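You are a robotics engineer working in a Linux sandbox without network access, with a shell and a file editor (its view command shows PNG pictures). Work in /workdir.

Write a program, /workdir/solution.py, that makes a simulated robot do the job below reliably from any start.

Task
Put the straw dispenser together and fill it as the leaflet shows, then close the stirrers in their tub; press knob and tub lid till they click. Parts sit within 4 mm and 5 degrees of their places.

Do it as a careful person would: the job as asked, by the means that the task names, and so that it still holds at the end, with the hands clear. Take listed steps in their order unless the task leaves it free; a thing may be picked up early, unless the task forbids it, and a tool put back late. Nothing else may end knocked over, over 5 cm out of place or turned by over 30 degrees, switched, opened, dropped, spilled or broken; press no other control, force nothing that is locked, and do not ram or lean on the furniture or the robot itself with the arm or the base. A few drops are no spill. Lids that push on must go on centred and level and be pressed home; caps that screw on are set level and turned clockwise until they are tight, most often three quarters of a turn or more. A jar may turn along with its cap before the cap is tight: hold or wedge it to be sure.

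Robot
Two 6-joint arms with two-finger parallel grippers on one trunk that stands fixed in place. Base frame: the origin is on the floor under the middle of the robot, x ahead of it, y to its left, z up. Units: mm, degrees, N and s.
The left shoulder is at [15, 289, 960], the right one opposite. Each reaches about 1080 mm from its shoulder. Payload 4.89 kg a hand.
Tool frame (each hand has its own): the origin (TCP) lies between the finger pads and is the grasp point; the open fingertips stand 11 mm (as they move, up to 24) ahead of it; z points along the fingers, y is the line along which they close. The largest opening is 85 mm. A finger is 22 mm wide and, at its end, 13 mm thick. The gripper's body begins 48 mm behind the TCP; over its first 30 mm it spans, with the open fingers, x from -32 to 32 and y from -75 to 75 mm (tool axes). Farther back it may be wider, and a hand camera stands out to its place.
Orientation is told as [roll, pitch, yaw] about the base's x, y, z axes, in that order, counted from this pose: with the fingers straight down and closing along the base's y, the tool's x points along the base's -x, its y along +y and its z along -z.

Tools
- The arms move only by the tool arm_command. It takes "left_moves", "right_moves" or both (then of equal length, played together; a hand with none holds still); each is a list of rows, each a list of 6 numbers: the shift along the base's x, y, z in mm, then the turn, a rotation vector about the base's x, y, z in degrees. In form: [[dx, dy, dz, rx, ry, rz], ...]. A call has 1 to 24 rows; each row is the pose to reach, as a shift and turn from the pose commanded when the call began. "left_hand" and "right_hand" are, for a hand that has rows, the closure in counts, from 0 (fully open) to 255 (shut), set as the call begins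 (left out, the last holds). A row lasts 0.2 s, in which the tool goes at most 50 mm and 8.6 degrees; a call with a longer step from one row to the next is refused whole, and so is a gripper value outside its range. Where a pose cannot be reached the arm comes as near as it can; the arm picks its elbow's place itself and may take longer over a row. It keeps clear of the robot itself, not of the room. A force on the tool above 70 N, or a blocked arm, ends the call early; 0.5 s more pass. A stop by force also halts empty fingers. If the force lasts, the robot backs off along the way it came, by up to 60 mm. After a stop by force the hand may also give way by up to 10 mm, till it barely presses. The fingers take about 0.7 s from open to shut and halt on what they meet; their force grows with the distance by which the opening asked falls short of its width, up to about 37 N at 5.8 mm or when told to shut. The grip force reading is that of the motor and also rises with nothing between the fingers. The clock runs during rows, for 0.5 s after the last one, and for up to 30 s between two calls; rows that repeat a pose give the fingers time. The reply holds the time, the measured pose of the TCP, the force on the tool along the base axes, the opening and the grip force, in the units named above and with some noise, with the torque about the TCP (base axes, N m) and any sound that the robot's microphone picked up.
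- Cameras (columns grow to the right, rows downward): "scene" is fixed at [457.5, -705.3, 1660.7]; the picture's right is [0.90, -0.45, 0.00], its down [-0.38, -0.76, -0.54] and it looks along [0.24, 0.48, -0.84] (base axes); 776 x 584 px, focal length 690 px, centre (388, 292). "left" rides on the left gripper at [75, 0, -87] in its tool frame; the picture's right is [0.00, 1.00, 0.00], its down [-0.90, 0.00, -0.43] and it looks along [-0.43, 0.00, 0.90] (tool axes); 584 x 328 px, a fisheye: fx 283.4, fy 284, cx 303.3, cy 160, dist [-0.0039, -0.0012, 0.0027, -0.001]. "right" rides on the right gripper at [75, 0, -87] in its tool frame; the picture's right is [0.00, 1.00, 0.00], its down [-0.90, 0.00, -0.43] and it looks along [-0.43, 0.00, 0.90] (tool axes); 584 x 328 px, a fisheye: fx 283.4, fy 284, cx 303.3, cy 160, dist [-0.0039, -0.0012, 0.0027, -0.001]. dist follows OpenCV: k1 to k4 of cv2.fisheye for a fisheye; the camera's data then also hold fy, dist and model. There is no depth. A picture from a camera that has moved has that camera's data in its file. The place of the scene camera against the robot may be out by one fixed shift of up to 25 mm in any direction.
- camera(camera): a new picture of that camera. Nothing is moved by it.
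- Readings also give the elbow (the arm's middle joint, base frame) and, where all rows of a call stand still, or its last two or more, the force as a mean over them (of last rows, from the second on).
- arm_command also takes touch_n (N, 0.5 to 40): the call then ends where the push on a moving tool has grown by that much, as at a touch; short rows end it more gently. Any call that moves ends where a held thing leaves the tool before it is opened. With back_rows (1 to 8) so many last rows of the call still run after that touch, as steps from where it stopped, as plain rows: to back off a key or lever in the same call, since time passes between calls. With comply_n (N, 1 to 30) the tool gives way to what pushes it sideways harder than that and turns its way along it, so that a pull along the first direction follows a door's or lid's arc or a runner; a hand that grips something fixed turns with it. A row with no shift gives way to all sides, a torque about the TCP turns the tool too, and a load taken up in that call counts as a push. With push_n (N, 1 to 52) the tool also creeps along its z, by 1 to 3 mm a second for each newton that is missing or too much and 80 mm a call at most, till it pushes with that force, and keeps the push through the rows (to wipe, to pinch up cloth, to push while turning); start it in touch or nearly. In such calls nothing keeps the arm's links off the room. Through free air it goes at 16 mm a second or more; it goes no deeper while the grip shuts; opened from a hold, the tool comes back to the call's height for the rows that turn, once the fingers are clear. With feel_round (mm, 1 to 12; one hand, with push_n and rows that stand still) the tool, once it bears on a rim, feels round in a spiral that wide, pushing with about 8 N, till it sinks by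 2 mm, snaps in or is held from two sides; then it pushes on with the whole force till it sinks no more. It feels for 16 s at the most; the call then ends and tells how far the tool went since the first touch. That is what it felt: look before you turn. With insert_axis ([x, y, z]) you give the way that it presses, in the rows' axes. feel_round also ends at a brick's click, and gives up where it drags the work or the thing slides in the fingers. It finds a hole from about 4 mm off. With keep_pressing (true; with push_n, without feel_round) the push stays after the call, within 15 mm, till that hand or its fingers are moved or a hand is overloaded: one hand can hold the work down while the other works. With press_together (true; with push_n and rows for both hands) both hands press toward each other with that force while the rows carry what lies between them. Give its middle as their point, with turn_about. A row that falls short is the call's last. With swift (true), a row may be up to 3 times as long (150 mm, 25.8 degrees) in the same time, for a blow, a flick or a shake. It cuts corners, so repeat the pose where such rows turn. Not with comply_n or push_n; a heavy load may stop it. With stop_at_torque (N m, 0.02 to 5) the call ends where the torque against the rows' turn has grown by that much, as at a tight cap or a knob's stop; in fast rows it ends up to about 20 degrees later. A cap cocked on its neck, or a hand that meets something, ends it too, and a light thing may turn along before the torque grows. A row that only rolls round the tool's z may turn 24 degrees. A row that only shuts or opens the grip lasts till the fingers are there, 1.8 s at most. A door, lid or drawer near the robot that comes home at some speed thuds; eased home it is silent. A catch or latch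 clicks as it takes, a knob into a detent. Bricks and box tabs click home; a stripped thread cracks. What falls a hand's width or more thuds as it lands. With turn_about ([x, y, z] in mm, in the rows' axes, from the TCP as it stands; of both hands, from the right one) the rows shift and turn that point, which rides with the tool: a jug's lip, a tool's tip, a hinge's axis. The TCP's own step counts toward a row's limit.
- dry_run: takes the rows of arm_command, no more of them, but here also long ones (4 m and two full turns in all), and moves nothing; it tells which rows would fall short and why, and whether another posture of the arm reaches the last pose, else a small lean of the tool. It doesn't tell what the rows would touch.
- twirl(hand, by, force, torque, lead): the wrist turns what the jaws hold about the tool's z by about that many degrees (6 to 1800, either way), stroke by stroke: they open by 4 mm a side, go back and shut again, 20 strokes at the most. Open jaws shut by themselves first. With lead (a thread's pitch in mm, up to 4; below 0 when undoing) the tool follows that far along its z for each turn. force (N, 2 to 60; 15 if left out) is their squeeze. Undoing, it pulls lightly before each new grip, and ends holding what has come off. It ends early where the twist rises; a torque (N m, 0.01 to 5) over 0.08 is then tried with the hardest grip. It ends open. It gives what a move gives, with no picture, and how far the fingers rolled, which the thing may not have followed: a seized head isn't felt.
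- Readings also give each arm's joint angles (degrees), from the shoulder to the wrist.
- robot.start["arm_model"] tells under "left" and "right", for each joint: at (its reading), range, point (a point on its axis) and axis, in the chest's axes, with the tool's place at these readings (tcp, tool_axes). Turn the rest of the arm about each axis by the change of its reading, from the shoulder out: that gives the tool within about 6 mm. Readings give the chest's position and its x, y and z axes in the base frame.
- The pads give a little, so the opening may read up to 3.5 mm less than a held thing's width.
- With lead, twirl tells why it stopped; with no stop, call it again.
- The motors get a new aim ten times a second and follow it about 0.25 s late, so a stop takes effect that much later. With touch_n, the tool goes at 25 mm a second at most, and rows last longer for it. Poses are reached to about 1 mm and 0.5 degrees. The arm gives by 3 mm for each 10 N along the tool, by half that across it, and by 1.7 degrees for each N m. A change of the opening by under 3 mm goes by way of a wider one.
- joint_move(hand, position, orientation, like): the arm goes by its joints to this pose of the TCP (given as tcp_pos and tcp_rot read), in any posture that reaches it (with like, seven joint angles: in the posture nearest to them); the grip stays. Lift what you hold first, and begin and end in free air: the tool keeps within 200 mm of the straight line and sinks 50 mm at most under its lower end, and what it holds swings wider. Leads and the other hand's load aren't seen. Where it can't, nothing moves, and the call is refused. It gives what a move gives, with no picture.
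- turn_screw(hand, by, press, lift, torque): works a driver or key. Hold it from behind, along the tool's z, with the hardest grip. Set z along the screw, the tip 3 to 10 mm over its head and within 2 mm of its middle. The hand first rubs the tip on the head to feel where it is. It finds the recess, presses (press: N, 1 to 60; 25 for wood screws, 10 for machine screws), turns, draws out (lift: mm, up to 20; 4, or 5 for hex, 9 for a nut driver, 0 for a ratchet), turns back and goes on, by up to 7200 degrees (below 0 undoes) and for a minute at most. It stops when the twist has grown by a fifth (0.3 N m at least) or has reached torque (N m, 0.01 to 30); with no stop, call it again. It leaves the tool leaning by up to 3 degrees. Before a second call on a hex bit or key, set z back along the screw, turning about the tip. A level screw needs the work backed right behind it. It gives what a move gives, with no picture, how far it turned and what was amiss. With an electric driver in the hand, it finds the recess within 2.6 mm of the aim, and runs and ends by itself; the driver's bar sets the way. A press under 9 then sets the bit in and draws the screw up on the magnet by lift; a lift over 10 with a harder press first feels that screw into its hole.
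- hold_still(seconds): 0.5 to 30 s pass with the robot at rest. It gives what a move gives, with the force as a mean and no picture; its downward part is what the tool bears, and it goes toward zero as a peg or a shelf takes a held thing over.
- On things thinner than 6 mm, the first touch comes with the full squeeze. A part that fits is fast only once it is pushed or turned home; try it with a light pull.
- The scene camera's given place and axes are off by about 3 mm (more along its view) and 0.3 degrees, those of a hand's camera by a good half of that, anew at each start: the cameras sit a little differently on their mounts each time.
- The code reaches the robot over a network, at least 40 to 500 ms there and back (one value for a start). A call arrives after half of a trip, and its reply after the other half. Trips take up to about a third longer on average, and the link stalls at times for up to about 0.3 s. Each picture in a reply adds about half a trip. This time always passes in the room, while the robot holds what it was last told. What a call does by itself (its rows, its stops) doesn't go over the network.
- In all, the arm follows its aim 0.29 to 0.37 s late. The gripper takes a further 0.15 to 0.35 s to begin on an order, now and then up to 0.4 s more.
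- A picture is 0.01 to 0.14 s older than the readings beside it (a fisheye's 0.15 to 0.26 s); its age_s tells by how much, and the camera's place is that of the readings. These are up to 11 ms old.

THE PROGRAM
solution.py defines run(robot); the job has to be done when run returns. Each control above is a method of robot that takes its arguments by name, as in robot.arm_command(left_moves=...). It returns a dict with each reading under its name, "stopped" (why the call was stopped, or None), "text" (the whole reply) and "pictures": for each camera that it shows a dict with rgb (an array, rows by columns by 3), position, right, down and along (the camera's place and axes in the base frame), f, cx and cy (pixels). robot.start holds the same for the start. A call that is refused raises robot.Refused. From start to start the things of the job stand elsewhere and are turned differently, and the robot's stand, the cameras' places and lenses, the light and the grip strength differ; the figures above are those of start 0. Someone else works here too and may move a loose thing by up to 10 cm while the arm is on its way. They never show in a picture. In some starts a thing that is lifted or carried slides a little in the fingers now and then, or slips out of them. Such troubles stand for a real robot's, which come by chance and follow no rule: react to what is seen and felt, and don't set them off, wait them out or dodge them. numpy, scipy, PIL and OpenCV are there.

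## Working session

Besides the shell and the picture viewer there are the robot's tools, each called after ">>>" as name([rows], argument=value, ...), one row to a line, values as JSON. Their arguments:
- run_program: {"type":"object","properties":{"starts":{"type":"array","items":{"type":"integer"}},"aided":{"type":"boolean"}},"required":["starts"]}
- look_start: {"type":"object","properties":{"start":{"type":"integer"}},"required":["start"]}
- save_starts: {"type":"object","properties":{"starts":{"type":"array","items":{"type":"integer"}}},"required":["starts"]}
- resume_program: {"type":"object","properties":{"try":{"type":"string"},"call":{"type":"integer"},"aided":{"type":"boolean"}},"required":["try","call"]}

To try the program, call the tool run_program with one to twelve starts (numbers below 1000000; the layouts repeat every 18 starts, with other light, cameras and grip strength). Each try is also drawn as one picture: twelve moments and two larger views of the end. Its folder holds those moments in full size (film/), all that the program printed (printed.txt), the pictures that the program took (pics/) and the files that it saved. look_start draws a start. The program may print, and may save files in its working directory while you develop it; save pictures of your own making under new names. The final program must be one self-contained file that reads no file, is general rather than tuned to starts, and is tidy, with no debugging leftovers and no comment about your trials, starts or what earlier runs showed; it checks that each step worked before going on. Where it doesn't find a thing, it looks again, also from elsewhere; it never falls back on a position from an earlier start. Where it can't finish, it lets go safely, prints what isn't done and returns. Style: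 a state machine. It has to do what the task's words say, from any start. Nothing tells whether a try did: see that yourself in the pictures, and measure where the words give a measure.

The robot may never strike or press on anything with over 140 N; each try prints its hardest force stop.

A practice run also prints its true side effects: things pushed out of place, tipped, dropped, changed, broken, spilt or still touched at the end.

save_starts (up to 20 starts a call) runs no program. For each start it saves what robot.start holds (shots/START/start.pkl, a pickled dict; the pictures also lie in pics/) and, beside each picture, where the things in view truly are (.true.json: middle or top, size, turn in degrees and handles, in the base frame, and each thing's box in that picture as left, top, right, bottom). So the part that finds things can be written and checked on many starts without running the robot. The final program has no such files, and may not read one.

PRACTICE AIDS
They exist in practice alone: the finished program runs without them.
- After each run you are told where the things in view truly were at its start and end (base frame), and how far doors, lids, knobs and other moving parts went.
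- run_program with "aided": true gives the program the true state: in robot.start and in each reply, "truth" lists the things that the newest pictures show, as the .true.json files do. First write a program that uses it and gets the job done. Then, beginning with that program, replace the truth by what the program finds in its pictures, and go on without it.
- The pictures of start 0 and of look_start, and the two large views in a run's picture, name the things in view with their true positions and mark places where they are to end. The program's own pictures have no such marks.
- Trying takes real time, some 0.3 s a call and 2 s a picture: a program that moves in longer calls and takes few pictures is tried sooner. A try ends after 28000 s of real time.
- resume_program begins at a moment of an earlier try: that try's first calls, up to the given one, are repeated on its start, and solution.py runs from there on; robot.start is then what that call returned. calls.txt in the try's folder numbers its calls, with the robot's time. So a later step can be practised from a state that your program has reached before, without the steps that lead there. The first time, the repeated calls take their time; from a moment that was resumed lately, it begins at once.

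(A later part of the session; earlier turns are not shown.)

>>> run_program(starts=[112,113,114,115,116,117,119,121,124,126,133,137])

```text
start 112: the program ran to its end; ended at 1272 s after 568 calls; force stops 0; side effects: none; picture: runs/038_start112/film.png
truly, at the start (base frame, mm): dispenser case middle [620.0, -68.0, 802.0], turned -173.0 degrees; jumbo straw middle [639.0, -456.0, 767.0], turned 179.0 degrees; jumbo straw middle [608.0, -455.0, 767.0], turned 179.0 degrees; jumbo straw middle [577.0, -455.0, 767.0], turned 179.0 degrees; jumbo straw middle [546.0, -454.0, 767.0], turned 179.0 degrees; straw trough middle [825.0, -518.0, 754.0], turned -160.0 degrees; grooved roller middle [681.0, -457.0, 766.0], turned -1.0 degrees; dispenser window middle [640.0, 205.0, 790.0], turned -90.0 degrees; dispenser cover middle [787.0, 230.0, 771.0], turned 128.0 degrees; slim stirrer tub middle [470.0, 311.0, 807.0], turned -160.0 degrees; stirrer bundle middle [530.0, 205.0, 805.0], turned -90.0 degrees; roller knob middle [499.0, -453.0, 765.0], turned -1.0 degrees; slim tub lid middle [462.0, 137.0, 753.0], turned 111.0 degrees; straw parts board middle [630.0, -456.0, 753.0], turned -91.0 degrees; tub parts board middle [625.0, 205.0, 755.0], turned -90.0 degrees
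truly, at the end (base frame, mm): dispenser case middle [620.0, -68.0, 802.0], turned -173.0 degrees; jumbo straw middle [574.0, -63.0, 802.0], turned 97.0 degrees; straw trough middle [571.0, -44.0, 756.0], turned -173.0 degrees; grooved roller middle [572.0, -75.0, 784.0], turned 97.0 degrees; dispenser window middle [575.0, -57.0, 822.0], turned 7.0 degrees; dispenser cover middle [580.0, -88.0, 877.0], turned -173.0 degrees; slim stirrer tub middle [752.0, -66.0, 807.0], turned 177.0 degrees; stirrer bundle middle [749.0, -65.0, 809.0], turned -106.0 degrees; roller knob middle [447.0, -90.0, 785.0], turned -83.0 degrees; slim tub lid middle [752.0, -66.0, 865.0], turned 119.0 degrees; straw parts board middle [631.0, -456.0, 753.0], turned -91.0 degrees; fresh cartridge middle [690.0, 668.0, 825.0], turned -90.0 degrees; scrap tray middle [685.0, 460.0, 755.0], turned -90.0 degrees; filter hood middle [690.0, 705.0, 839.0], turned -90.0 degrees; fresh cartridge middle [690.0, 742.0, 825.0], turned -90.0 degrees; water filter middle [685.0, 684.0, 828.0], turned -90.0 degrees
trough, pick: it is not where it was
window, carry: the left arm was stopped: stopped in row 10 (left hand): the held thing left the tool; the commanded pose is now the measured one
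window, pick: the fingers met something on the way down
window, pick: the fingers met something on the way down
cover, insert: it caught 3.6 mm short of its seat
cover, insert: it caught 3.2 mm short of its seat
cover, insert: it caught 3.4 mm short of its seat
cover, insert: it caught 3.7 mm short of its seat
cover, insert: it caught 4.7 mm short of its seat
cover, insert: it caught 4.1 mm short of its seat
cover, insert: it caught 4.4 mm short of its seat
cover, insert: it caught 3.2 mm short of its seat
cover, insert: it caught 3.1 mm short of its seat
The dispenser is put together and filled, and the stirrer tub is closed.

start 113: the program ran to its end; ended at 936 s after 353 calls; force stops 0; side effects: none; picture: runs/038_start113/film.png
truly, at the start (base frame, mm): dispenser case middle [715.0, -124.0, 802.0], turned -164.0 degrees; jumbo straw middle [717.0, -437.0, 767.0], turned 177.0 degrees; jumbo straw middle [686.0, -435.0, 767.0], turned 177.0 degrees; jumbo straw middle [655.0, -433.0, 767.0], turned 177.0 degrees; jumbo straw middle [624.0, -432.0, 767.0], turned 177.0 degrees; straw trough middle [927.0, -408.0, 754.0], turned 170.0 degrees; grooved roller middle [759.0, -439.0, 766.0], turned -3.0 degrees; dispenser window middle [741.0, 200.0, 790.0], turned -89.0 degrees; dispenser cover middle [905.0, 236.0, 768.0], turned -90.0 degrees; slim stirrer tub middle [605.0, 322.0, 807.0], turned -53.0 degrees; stirrer bundle middle [631.0, 198.0, 805.0], turned -89.0 degrees; roller knob middle [577.0, -429.0, 765.0], turned -3.0 degrees; slim tub lid middle [557.0, 56.0, 750.0], turned -57.0 degrees; straw parts board middle [708.0, -436.0, 753.0], turned -93.0 degrees; tub parts board middle [726.0, 200.0, 755.0], turned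 -89.0 degrees
truly, at the end (base frame, mm): dispenser case middle [715.0, -124.0, 802.0], turned -164.0 degrees; jumbo straw middle [669.0, -127.0, 802.0], turned 107.0 degrees; jumbo straw middle [675.0, -139.0, 795.0], turned -74.0 degrees; jumbo straw middle [679.0, -157.0, 805.0], turned 106.0 degrees; jumbo straw middle [676.0, -150.0, 800.0], turned -74.0 degrees; straw trough middle [666.0, -107.0, 756.0], turned -164.0 degrees; grooved roller middle [669.0, -138.0, 784.0], turned 106.0 degrees; dispenser window middle [668.0, -121.0, 822.0], turned -164.0 degrees; dispenser cover middle [678.0, -150.0, 877.0], turned -164.0 degrees; slim stirrer tub middle [844.0, -101.0, 807.0], turned -96.0 degrees; stirrer bundle middle [845.0, -102.0, 809.0], turned -101.0 degrees; roller knob middle [547.0, -174.0, 785.0], turned -74.0 degrees; slim tub lid middle [844.0, -101.0, 865.0], turned -70.0 degrees; straw parts board middle [708.0, -436.0, 753.0], turned -93.0 degrees; fresh cartridge middle [790.0, 668.0, 825.0], turned -90.0 degrees; scrap tray middle [785.0, 460.0, 755.0], turned -90.0 degrees
trough, pick: it is not where it was
The dispenser is put together and filled, and the stirrer tub is closed.

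start 114: the program ran to its end; ended at 898 s after 348 calls; force stops 0; side effects: none; picture: runs/038_start114/film.png
truly, at the start (base frame, mm): dispenser case middle [769.0, -20.0, 802.0], turned -92.0 degrees; jumbo straw middle [774.0, -353.0, 767.0], turned -179.0 degrees; jumbo straw middle [743.0, -354.0, 767.0], turned -179.0 degrees; jumbo straw middle [712.0, -354.0, 767.0], turned -179.0 degrees; jumbo straw middle [681.0, -355.0, 767.0], turned -179.0 degrees; straw trough middle [940.0, -403.0, 755.0], turned 62.0 degrees; grooved roller middle [817.0, -352.0, 766.0], turned 1.0 degrees; dispenser window middle [795.0, 306.0, 790.0], turned -89.0 degrees; dispenser cover middle [964.0, 306.0, 770.0], turned 171.0 degrees; slim stirrer tub middle [653.0, 429.0, 807.0], turned 38.0 degrees; stirrer bundle middle [685.0, 304.0, 805.0], turned -89.0 degrees; roller knob middle [635.0, -356.0, 765.0], turned 1.0 degrees; slim tub lid middle [631.0, 185.0, 752.0], turned -20.0 degrees; tub parts board middle [780.0, 306.0, 755.0], turned -89.0 degrees; straw parts board middle [766.0, -353.0, 753.0], turned -89.0 degrees
truly, at the end (base frame, mm): dispenser case middle [740.0, -29.0, 802.0], turned -93.0 degrees; jumbo straw middle [728.0, -69.0, 802.0], turned 177.0 degrees; jumbo straw middle [760.0, -74.0, 805.0], turned 177.0 degrees; jumbo straw middle [751.0, -72.0, 800.0], turned -3.0 degrees; straw trough middle [708.0, -68.0, 756.0], turned 87.0 degrees; grooved roller middle [738.0, -77.0, 784.0], turned -3.0 degrees; dispenser window middle [722.0, -72.0, 822.0], turned -93.0 degrees; dispenser cover middle [754.0, -71.0, 877.0], turned 87.0 degrees; slim stirrer tub middle [759.0, 102.0, 807.0], turned 5.0 degrees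; stirrer bundle middle [758.0, 102.0, 809.0], turned -98.0 degrees; roller knob middle [732.0, -203.0, 785.0], turned -3.0 degrees; slim tub lid middle [759.0, 102.0, 865.0], turned 8.0 degrees; straw parts board middle [766.0, -353.0, 753.0], turned -89.0 degrees
trough, choose: the case has moved
The dispenser is put together and filled, and the stirrer tub is closed.

start 115: the program ran to its end; ended at 976 s after 384 calls; force stops 0; side effects: none; picture: runs/038_start115/film.png
truly, at the start (base frame, mm): dispenser case middle [723.0, -173.0, 802.0], turned -28.0 degrees; jumbo straw middle [740.0, -489.0, 767.0], turned -177.0 degrees; jumbo straw middle [709.0, -490.0, 767.0], turned -177.0 degrees; jumbo straw middle [678.0, -492.0, 767.0], turned -177.0 degrees; jumbo straw middle [647.0, -493.0, 767.0], turned -177.0 degrees; straw trough middle [922.0, -541.0, 755.0], turned 45.0 degrees; grooved roller middle [782.0, -487.0, 766.0], turned 3.0 degrees; dispenser window middle [740.0, 155.0, 790.0], turned -90.0 degrees; dispenser cover middle [830.0, 155.0, 771.0], turned -90.0 degrees; slim stirrer tub middle [574.0, 284.0, 807.0], turned 101.0 degrees; stirrer bundle middle [630.0, 155.0, 805.0], turned -90.0 degrees; roller knob middle [600.0, -496.0, 765.0], turned 3.0 degrees; slim tub lid middle [559.0, 133.0, 753.0], turned -27.0 degrees; tub parts board middle [725.0, 155.0, 755.0], turned -90.0 degrees; straw parts board middle [731.0, -489.0, 753.0], turned -87.0 degrees
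truly, at the end (base frame, mm): dispenser case middle [723.0, -173.0, 802.0], turned -28.0 degrees; jumbo straw middle [757.0, -202.0, 801.0], turned -118.0 degrees; jumbo straw middle [762.0, -190.0, 795.0], turned -118.0 degrees; jumbo straw middle [770.0, -173.0, 805.0], turned -118.0 degrees; jumbo straw middle [767.0, -181.0, 800.0], turned 62.0 degrees; straw trough middle [748.0, -221.0, 756.0], turned 152.0 degrees; grooved roller middle [766.0, -195.0, 784.0], turned -118.0 degrees; dispenser window middle [753.0, -208.0, 822.0], turned -28.0 degrees; dispenser cover middle [768.0, -181.0, 877.0], turned -28.0 degrees; slim stirrer tub middle [614.0, -100.0, 807.0], turned 74.0 degrees; stirrer bundle middle [613.0, -102.0, 809.0], turned -113.0 degrees; roller knob middle [878.0, -254.0, 785.0], turned 62.0 degrees; slim tub lid middle [614.0, -100.0, 865.0], turned -54.0 degrees; straw parts board middle [732.0, -489.0, 753.0], turned -87.0 degrees; fresh cartridge middle [790.0, 618.0, 825.0], turned -90.0 degrees; filter hood middle [790.0, 655.0, 839.0], turned -90.0 degrees
window, check: it does not lie at its place
tub, check: it does not lie at its place
The dispenser is put together and filled, and the stirrer tub is closed.

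start 116: the program ran to its end; ended at 1418 s after 565 calls; force stops 0; side effects: none; picture: runs/038_start116/film.png
truly, at the start (base frame, mm): dispenser case middle [667.0, 9.0, 802.0], turned -15.0 degrees; jumbo straw middle [691.0, -323.0, 767.0], turned 179.0 degrees; jumbo straw middle [660.0, -322.0, 767.0], turned 179.0 degrees; jumbo straw middle [629.0, -322.0, 767.0], turned 179.0 degrees; jumbo straw middle [598.0, -321.0, 767.0], turned 179.0 degrees; straw trough middle [873.0, -379.0, 754.0], turned 108.0 degrees; grooved roller middle [734.0, -324.0, 766.0], turned -1.0 degrees; dispenser window middle [682.0, 310.0, 790.0], turned -87.0 degrees; dispenser cover middle [836.0, 337.0, 770.0], turned 27.0 degrees; slim stirrer tub middle [591.0, 404.0, 807.0], turned -35.0 degrees; stirrer bundle middle [572.0, 305.0, 805.0], turned -87.0 degrees; roller knob middle [552.0, -320.0, 765.0], turned -1.0 degrees; slim tub lid middle [523.0, 216.0, 754.0], turned -52.0 degrees; tub parts board middle [667.0, 309.0, 755.0], turned -87.0 degrees; straw parts board middle [683.0, -323.0, 753.0], turned -91.0 degrees
truly, at the end (base frame, mm): dispenser case middle [667.0, 9.0, 802.0], turned -15.0 degrees; jumbo straw middle [704.0, -12.0, 801.0], turned -105.0 degrees; jumbo straw middle [712.0, 20.0, 805.0], turned -105.0 degrees; jumbo straw middle [710.0, 12.0, 800.0], turned 75.0 degrees; straw trough middle [700.0, -31.0, 756.0], turned 165.0 degrees; grooved roller middle [714.0, -3.0, 784.0], turned -105.0 degrees; dispenser window middle [705.0, -19.0, 822.0], turned 165.0 degrees; dispenser cover middle [713.0, 13.0, 877.0], turned -15.0 degrees; slim stirrer tub middle [543.0, 55.0, 807.0], turned -79.0 degrees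; stirrer bundle middle [546.0, 54.0, 809.0], turned -104.0 degrees; slim tub lid middle [543.0, 55.0, 865.0], turned -35.0 degrees; tub parts board middle [667.0, 309.0, 755.0], turned -87.0 degrees; straw parts board middle [689.0, -322.0, 753.0], turned -91.0 degrees; scrap tray middle [735.0, 560.0, 755.0], turned -90.0 degrees
trough, pick: it is not where it was
knob, pick: the fingers closed to 33.2 mm
knob, pick: the fingers closed to 32.9 mm
knob, pick: the fingers closed to 32.8 mm
knob, pick: the fingers closed to 32.8 mm
knob, pick: the fingers closed to 33.0 mm
The dispenser is put together and filled, and the stirrer tub is closed.

start 117: the program ran to its end; ended at 873 s after 361 calls; force stops 0; side effects: none; picture: runs/038_start117/film.png
truly, at the start (base frame, mm): dispenser case middle [758.0, 26.0, 802.0], turned -89.0 degrees; jumbo straw middle [784.0, -295.0, 767.0], turned -180.0 degrees; jumbo straw middle [753.0, -295.0, 767.0], turned -180.0 degrees; jumbo straw middle [722.0, -295.0, 767.0], turned -180.0 degrees; jumbo straw middle [691.0, -295.0, 767.0], turned -180.0 degrees; straw trough middle [979.0, -284.0, 754.0], turned 39.0 degrees; grooved roller middle [826.0, -295.0, 766.0], turned 0.0 degrees; dispenser window middle [790.0, 346.0, 790.0], turned -90.0 degrees; dispenser cover middle [952.0, 406.0, 770.0], turned -173.0 degrees; slim stirrer tub middle [707.0, 275.0, 807.0], turned 31.0 degrees; stirrer bundle middle [680.0, 346.0, 805.0], turned -90.0 degrees; roller knob middle [644.0, -295.0, 765.0], turned 0.0 degrees; slim tub lid middle [617.0, 330.0, 754.0], turned -110.0 degrees; tub parts board middle [775.0, 346.0, 755.0], turned -90.0 degrees; straw parts board middle [775.0, -295.0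, 753.0], turned -90.0 degrees
truly, at the end (base frame, mm): dispenser case middle [758.0, 27.0, 802.0], turned -89.0 degrees; straw trough middle [729.0, -16.0, 756.0], turned 91.0 degrees; grooved roller middle [760.0, -23.0, 784.0], turned -179.0 degrees; dispenser window middle [743.0, -17.0, 822.0], turned -89.0 degrees; dispenser cover middle [775.0, -15.0, 877.0], turned 91.0 degrees; slim stirrer tub middle [770.0, 158.0, 807.0], turned 32.0 degrees; stirrer bundle middle [767.0, 156.0, 809.0], turned -114.0 degrees; roller knob middle [761.0, -149.0, 785.0], turned 1.0 degrees; slim tub lid middle [770.0, 158.0, 865.0], turned -109.0 degrees
trough, carry: the right arm was stopped: stopped in row 8 (right hand): the held thing left the tool; the commanded pose is now the measured one
The dispenser is put together and filled, and the stirrer tub is closed.

start 119: the program ran to its end; ended at 900 s after 378 calls; force stops 0; side effects: none; picture: runs/038_start119/film.png
truly, at the start (base frame, mm): dispenser case middle [617.0, -97.0, 802.0], turned 34.0 degrees; jumbo straw middle [617.0, -402.0, 767.0], turned -178.0 degrees; jumbo straw middle [586.0, -403.0, 767.0], turned -178.0 degrees; jumbo straw middle [555.0, -405.0, 767.0], turned -178.0 degrees; jumbo straw middle [524.0, -406.0, 767.0], turned -178.0 degrees; straw trough middle [817.0, -437.0, 754.0], turned 30.0 degrees; grooved roller middle [660.0, -401.0, 766.0], turned 2.0 degrees; dispenser window middle [621.0, 254.0, 790.0], turned -87.0 degrees; dispenser cover middle [711.0, 259.0, 771.0], turned -87.0 degrees; slim stirrer tub middle [483.0, 360.0, 807.0], turned -122.0 degrees; stirrer bundle middle [511.0, 249.0, 805.0], turned -87.0 degrees; roller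 knob middle [477.0, -407.0, 765.0], turned 2.0 degrees; slim tub lid middle [516.0, 161.0, 754.0], turned -87.0 degrees; straw parts board middle [608.0, -403.0, 753.0], turned -88.0 degrees; tub parts board middle [606.0, 253.0, 755.0], turned -87.0 degrees
truly, at the end (base frame, mm): dispenser case middle [517.0, -78.0, 802.0], turned -78.0 degrees; jumbo straw middle [517.0, -125.0, 802.0], turned -168.0 degrees; straw trough middle [497.0, -127.0, 756.0], turned -78.0 degrees; grooved roller middle [528.0, -125.0, 784.0], turned -168.0 degrees; dispenser window middle [510.0, -124.0, 822.0], turned -78.0 degrees; dispenser cover middle [541.0, -117.0, 877.0], turned -78.0 degrees; slim stirrer tub middle [502.0, 52.0, 807.0], turned -170.0 degrees; stirrer bundle middle [500.0, 52.0, 809.0], turned -102.0 degrees; roller knob middle [554.0, -249.0, 785.0], turned 12.0 degrees; slim tub lid middle [502.0, 52.0, 865.0], turned -104.0 degrees; straw parts board middle [609.0, -403.0, 753.0], turned -88.0 degrees; scrap tray middle [685.0, 510.0, 755.0], turned -90.0 degrees; fresh cartridge middle [690.0, 718.0, 825.0], turned -90.0 degrees; tub parts board middle [606.0, 253.0, 755.0], turned -87.0 degrees; filter hood middle [690.0, 755.0, 839.0], turned -90.0 degrees; fresh cartridge middle [690.0, 792.0, 825.0], turned -90.0 degrees
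knob, choose: no hand can take it to its seat
The dispenser is put together and filled, and the stirrer tub is closed.

start 121: the program ran to its end; ended at 814 s after 335 calls; force stops 0; side effects: none; picture: runs/038_start121/film.png
truly, at the start (base frame, mm): dispenser case middle [594.0, -75.0, 802.0], turned -54.0 degrees; jumbo straw middle [634.0, -395.0, 767.0], turned -180.0 degrees; jumbo straw middle [603.0, -395.0, 767.0], turned -180.0 degrees; jumbo straw middle [572.0, -395.0, 767.0], turned -180.0 degrees; jumbo straw middle [541.0, -395.0, 767.0], turned -180.0 degrees; straw trough middle [747.0, -395.0, 756.0], turned -90.0 degrees; grooved roller middle [676.0, -395.0, 766.0], turned 0.0 degrees; dispenser window middle [640.0, 255.0, 790.0], turned -90.0 degrees; dispenser cover middle [734.0, 239.0, 771.0], turned 81.0 degrees; slim stirrer tub middle [551.0, 358.0, 807.0], turned 158.0 degrees; stirrer bundle middle [530.0, 255.0, 805.0], turned -90.0 degrees; roller knob middle [494.0, -395.0, 765.0], turned 0.0 degrees; slim tub lid middle [530.0, 167.0, 754.0], turned -90.0 degrees; tub parts board middle [625.0, 255.0, 755.0], turned -90.0 degrees; straw parts board middle [625.0, -395.0, 753.0], turned -90.0 degrees; scrap tray middle [685.0, 510.0, 755.0], turned -90.0 degrees
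truly, at the end (base frame, mm): dispenser case middle [594.0, -75.0, 802.0], turned -54.0 degrees; jumbo straw middle [612.0, -117.0, 802.0], turned -144.0 degrees; jumbo straw middle [639.0, -100.0, 805.0], turned -144.0 degrees; jumbo straw middle [631.0, -103.0, 800.0], turned 36.0 degrees; jumbo straw middle [622.0, -109.0, 795.0], turned -144.0 degrees; straw trough middle [596.0, -129.0, 756.0], turned -54.0 degrees; grooved roller middle [623.0, -114.0, 784.0], turned -144.0 degrees; dispenser window middle [606.0, -120.0, 822.0], turned -54.0 degrees; dispenser cover middle [633.0, -101.0, 877.0], turned 126.0 degrees; slim stirrer tub middle [528.0, 38.0, 807.0], turned 132.0 degrees; stirrer bundle middle [528.0, 36.0, 809.0], turned -116.0 degrees; roller knob middle [698.0, -216.0, 785.0], turned 36.0 degrees; slim tub lid middle [528.0, 38.0, 865.0], turned -116.0 degrees; straw parts board middle [626.0, -395.0, 753.0], turned -90.0 degrees; scrap tray middle [685.0, 510.0, 755.0], turned -90.0 degrees; tub parts board middle [625.0, 255.0, 755.0], turned -90.0 degrees
The dispenser is put together and filled, and the stirrer tub is closed.

start 124: the program ran to its end; ended at 803 s after 347 calls; force stops 0; side effects: none; picture: runs/038_start124/film.png
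truly, at the start (base frame, mm): dispenser case middle [768.0, -48.0, 802.0], turned -178.0 degrees; jumbo straw middle [784.0, -345.0, 767.0], turned -180.0 degrees; jumbo straw middle [753.0, -345.0, 767.0], turned -180.0 degrees; jumbo straw middle [722.0, -345.0, 767.0], turned -180.0 degrees; jumbo straw middle [691.0, -345.0, 767.0], turned -180.0 degrees; straw trough middle [967.0, -301.0, 755.0], turned -15.0 degrees; grooved roller middle [826.0, -345.0, 766.0], turned 0.0 degrees; dispenser window middle [774.0, 287.0, 790.0], turned -90.0 degrees; dispenser cover middle [935.0, 335.0, 770.0], turned 48.0 degrees; slim stirrer tub middle [658.0, 414.0, 807.0], turned -80.0 degrees; stirrer bundle middle [664.0, 286.0, 805.0], turned -90.0 degrees; roller knob middle [644.0, -345.0, 765.0], turned 0.0 degrees; slim tub lid middle [707.0, 198.0, 754.0], turned 130.0 degrees; tub parts board middle [759.0, 287.0, 755.0], turned -90.0 degrees; straw parts board middle [775.0, -345.0, 753.0], turned -90.0 degrees
truly, at the end (base frame, mm): dispenser case middle [647.0, -30.0, 802.0], turned -90.0 degrees; jumbo straw middle [637.0, -73.0, 802.0], turned 3.0 degrees; jumbo straw middle [650.0, -72.0, 795.0], turned 0.0 degrees; straw trough middle [617.0, -73.0, 756.0], turned -90.0 degrees; grooved roller middle [647.0, -78.0, 784.0], turned -180.0 degrees; dispenser window middle [631.0, -73.0, 822.0], turned -90.0 degrees; dispenser cover middle [661.0, -74.0, 877.0], turned 90.0 degrees; slim stirrer tub middle [661.0, 101.0, 807.0], turned -111.0 degrees; stirrer bundle middle [663.0, 101.0, 809.0], turned -125.0 degrees; roller knob middle [647.0, -205.0, 785.0], turned 0.0 degrees; slim tub lid middle [661.0, 101.0, 865.0], turned 131.0 degrees
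The dispenser is put together and filled, and the stirrer tub is closed.

start 126: the program ran to its end; ended at 873 s after 348 calls; force stops 0; side effects: none; picture: runs/038_start126/film.png
truly, at the start (base frame, mm): dispenser case middle [757.0, -228.0, 802.0], turned 3.0 degrees; jumbo straw middle [775.0, -484.0, 767.0], turned -176.0 degrees; jumbo straw middle [744.0, -486.0, 767.0], turned -176.0 degrees; jumbo straw middle [713.0, -488.0, 767.0], turned -176.0 degrees; jumbo straw middle [682.0, -491.0, 767.0], turned -176.0 degrees; straw trough middle [963.0, -456.0, 754.0], turned 172.0 degrees; grooved roller middle [817.0, -480.0, 766.0], turned 4.0 degrees; dispenser window middle [778.0, 131.0, 790.0], turned -89.0 degrees; dispenser cover middle [928.0, 129.0, 771.0], turned -172.0 degrees; slim stirrer tub middle [665.0, 190.0, 807.0], turned 92.0 degrees; stirrer bundle middle [668.0, 128.0, 805.0], turned -89.0 degrees; roller knob middle [636.0, -494.0, 765.0], turned 4.0 degrees; slim tub lid middle [631.0, 13.0, 754.0], turned -67.0 degrees; straw parts board middle [766.0, -484.0, 753.0], turned -86.0 degrees; tub parts board middle [763.0, 130.0, 755.0], turned -89.0 degrees
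truly, at the end (base frame, mm): dispenser case middle [764.0, -178.0, 802.0], turned -36.0 degrees; jumbo straw middle [794.0, -212.0, 802.0], turned -126.0 degrees; jumbo straw middle [813.0, -187.0, 805.0], turned -126.0 degrees; jumbo straw middle [808.0, -194.0, 800.0], turned 54.0 degrees; jumbo straw middle [800.0, -200.0, 795.0], turned 54.0 degrees; straw trough middle [780.0, -227.0, 756.0], turned 144.0 degrees; grooved roller middle [804.0, -207.0, 784.0], turned -126.0 degrees; dispenser window middle [789.0, -217.0, 822.0], turned -36.0 degrees; dispenser cover middle [808.0, -191.0, 877.0], turned 144.0 degrees; slim stirrer tub middle [667.0, -91.0, 807.0], turned 54.0 degrees; stirrer bundle middle [668.0, -90.0, 809.0], turned -102.0 degrees; roller knob middle [907.0, -281.0, 785.0], turned 54.0 degrees; slim tub lid middle [667.0, -91.0, 865.0], turned -75.0 degrees; straw parts board middle [767.0, -484.0, 753.0], turned -86.0 degrees; fresh cartridge middle [840.0, 618.0, 825.0], turned -90.0 degrees
knob, insert: it caught 10.0 mm short of its seat
knob, insert: it caught 11.0 mm short of its seat
The dispenser is put together and filled, and the stirrer tub is closed.

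start 133: the program ran to its end; ended at 994 s after 406 calls; force stops 0; side effects: none; picture: runs/038_start133/film.png
truly, at the start (base frame, mm): dispenser case middle [723.0, -173.0, 802.0], turned -28.0 degrees; jumbo straw middle [740.0, -489.0, 767.0], turned -177.0 degrees; jumbo straw middle [709.0, -490.0, 767.0], turned -177.0 degrees; jumbo straw middle [678.0, -492.0, 767.0], turned -177.0 degrees; jumbo straw middle [647.0, -493.0, 767.0], turned -177.0 degrees; straw trough middle [922.0, -541.0, 755.0], turned 45.0 degrees; grooved roller middle [782.0, -487.0, 766.0], turned 3.0 degrees; dispenser window middle [740.0, 155.0, 790.0], turned -90.0 degrees; dispenser cover middle [830.0, 155.0, 771.0], turned -90.0 degrees; slim stirrer tub middle [574.0, 284.0, 807.0], turned 101.0 degrees; stirrer bundle middle [630.0, 155.0, 805.0], turned -90.0 degrees; roller knob middle [600.0, -495.0, 765.0], turned 3.0 degrees; slim tub lid middle [559.0, 133.0, 753.0], turned -27.0 degrees; straw parts board middle [731.0, -489.0, 753.0], turned -87.0 degrees; tub parts board middle [725.0, 155.0, 755.0], turned -90.0 degrees
truly, at the end (base frame, mm): dispenser case middle [723.0, -173.0, 802.0], turned -28.0 degrees; jumbo straw middle [755.0, -201.0, 801.0], turned -118.0 degrees; jumbo straw middle [772.0, -174.0, 806.0], turned -118.0 degrees; jumbo straw middle [766.0, -180.0, 800.0], turned 62.0 degrees; jumbo straw middle [763.0, -190.0, 795.0], turned -118.0 degrees; straw trough middle [748.0, -220.0, 756.0], turned 152.0 degrees; grooved roller middle [766.0, -195.0, 784.0], turned -118.0 degrees; dispenser window middle [754.0, -208.0, 822.0], turned -28.0 degrees; dispenser cover middle [768.0, -180.0, 877.0], turned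 -28.0 degrees; slim stirrer tub middle [613.0, -101.0, 807.0], turned 73.0 degrees; stirrer bundle middle [617.0, -101.0, 809.0], turned -99.0 degrees; roller knob middle [878.0, -254.0, 785.0], turned 62.0 degrees; slim tub lid middle [613.0, -101.0, 865.0], turned -55.0 degrees; straw parts board middle [732.0, -489.0, 753.0], turned -87.0 degrees; fresh cartridge middle [790.0, 618.0, 825.0], turned -90.0 degrees; filter hood middle [790.0, 655.0, 839.0], turned -90.0 degrees
window, check: it does not lie at its place
bundle, carry: the left arm was stopped: stopped in row 13 (left hand): the held thing left the tool; the commanded pose is now the measured one
The dispenser is put together and filled, and the stirrer tub is closed.

start 137: the program ran to its end; ended at 1217 s after 432 calls; force stops 0; side effects: none; picture: runs/038_start137/film.png
truly, at the start (base frame, mm): dispenser case middle [617.0, -96.0, 802.0], turned 34.0 degrees; jumbo straw middle [617.0, -402.0, 767.0], turned -178.0 degrees; jumbo straw middle [586.0, -403.0, 767.0], turned -178.0 degrees; jumbo straw middle [555.0, -404.0, 767.0], turned -178.0 degrees; jumbo straw middle [524.0, -405.0, 767.0], turned -178.0 degrees; straw trough middle [817.0, -437.0, 754.0], turned 30.0 degrees; grooved roller middle [660.0, -401.0, 766.0], turned 2.0 degrees; dispenser window middle [621.0, 254.0, 790.0], turned -87.0 degrees; dispenser cover middle [711.0, 259.0, 771.0], turned -87.0 degrees; slim stirrer tub middle [482.0, 361.0, 807.0], turned -122.0 degrees; stirrer bundle middle [511.0, 249.0, 805.0], turned -87.0 degrees; roller knob middle [478.0, -407.0, 765.0], turned 2.0 degrees; slim tub lid middle [516.0, 161.0, 754.0], turned -87.0 degrees; straw parts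 board middle [609.0, -402.0, 753.0], turned -88.0 degrees; tub parts board middle [606.0, 254.0, 755.0], turned -87.0 degrees
truly, at the end (base frame, mm): dispenser case middle [516.0, -76.0, 802.0], turned -78.0 degrees; jumbo straw middle [516.0, -121.0, 802.0], turned -168.0 degrees; straw trough middle [496.0, -127.0, 756.0], turned -78.0 degrees; grooved roller middle [527.0, -124.0, 784.0], turned -168.0 degrees; dispenser window middle [509.0, -123.0, 822.0], turned -78.0 degrees; dispenser cover middle [541.0, -116.0, 877.0], turned -78.0 degrees; slim stirrer tub middle [502.0, 54.0, 807.0], turned -168.0 degrees; stirrer bundle middle [504.0, 54.0, 809.0], turned -106.0 degrees; roller knob middle [554.0, -248.0, 785.0], turned 12.0 degrees; slim tub lid middle [502.0, 54.0, 865.0], turned -104.0 degrees; straw parts board middle [609.0, -402.0, 753.0], turned -88.0 degrees; scrap tray middle [685.0, 510.0, 755.0], turned -90.0 degrees; fresh cartridge middle [690.0, 718.0, 825.0], turned -90.0 degrees; tub parts board middle [606.0, 254.0, 755.0], turned -87.0 degrees; filter hood middle [690.0, 755.0, 839.0], turned -90.0 degrees; water filter middle [685.0, 734.0, 828.0], turned -90.0 degrees
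knob, choose: no hand can take it to its seat
knob, pick: the fingers met something on the way down
bundle, align: the case has moved
bundle, recover: the case has moved
The dispenser is put together and filled, and the stirrer tub is closed.
```

```bash
cd /workdir; ls; ls dev src; wc -l src/*.py solution.py; ls runs | tail -30
```

```text
__pycache__
dev
pics
runs
shots
solution.py
src
start0
v
dev:
base.py
build.sh
e1.py
e2.py
e3.py
e4.py
e5.py
e6.py
e7.py
ed.py
flip.py
layouts.py
lib.py
m_case.py
m_parts.py
m_parts2.py
meas.py
mkalign.py
mock.py
mockall.sh
mont.py
peek.py
q.py
r1.py
r2.py
resume.txt
stop.py
stop.txt
sum.sh
sv.py
t1.py
t10.py
t11.py
t2.py
t3.py
t4.py
t5.py
t6.py
t7.py
t8.py
t9.py
tr.sh
trace.py
vis.py
x1.py

src:
10_geom.py
20_shapes.py
30_vision.py
40_arm.py
50_cell.py
60_parts.py
70_job.py
    93 src/10_geom.py
   364 src/20_shapes.py
   317 src/30_vision.py
   158 src/40_arm.py
   194 src/50_cell.py
   246 src/60_parts.py
   486 src/70_job.py
  1949 solution.py
  3807 total
031_start46
032_start46
033_start52
034_start52
035_start52
036_start52
037_start100
037_start101
037_start102
037_start103
037_start104
037_start105
037_start106
037_start107
037_start108
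037_start109
037_start110
037_start111
038_start112
038_start113
038_start114
038_start115
038_start116
038_start117
038_start119
038_start121
038_start124
038_start126
038_start133
038_start137
```

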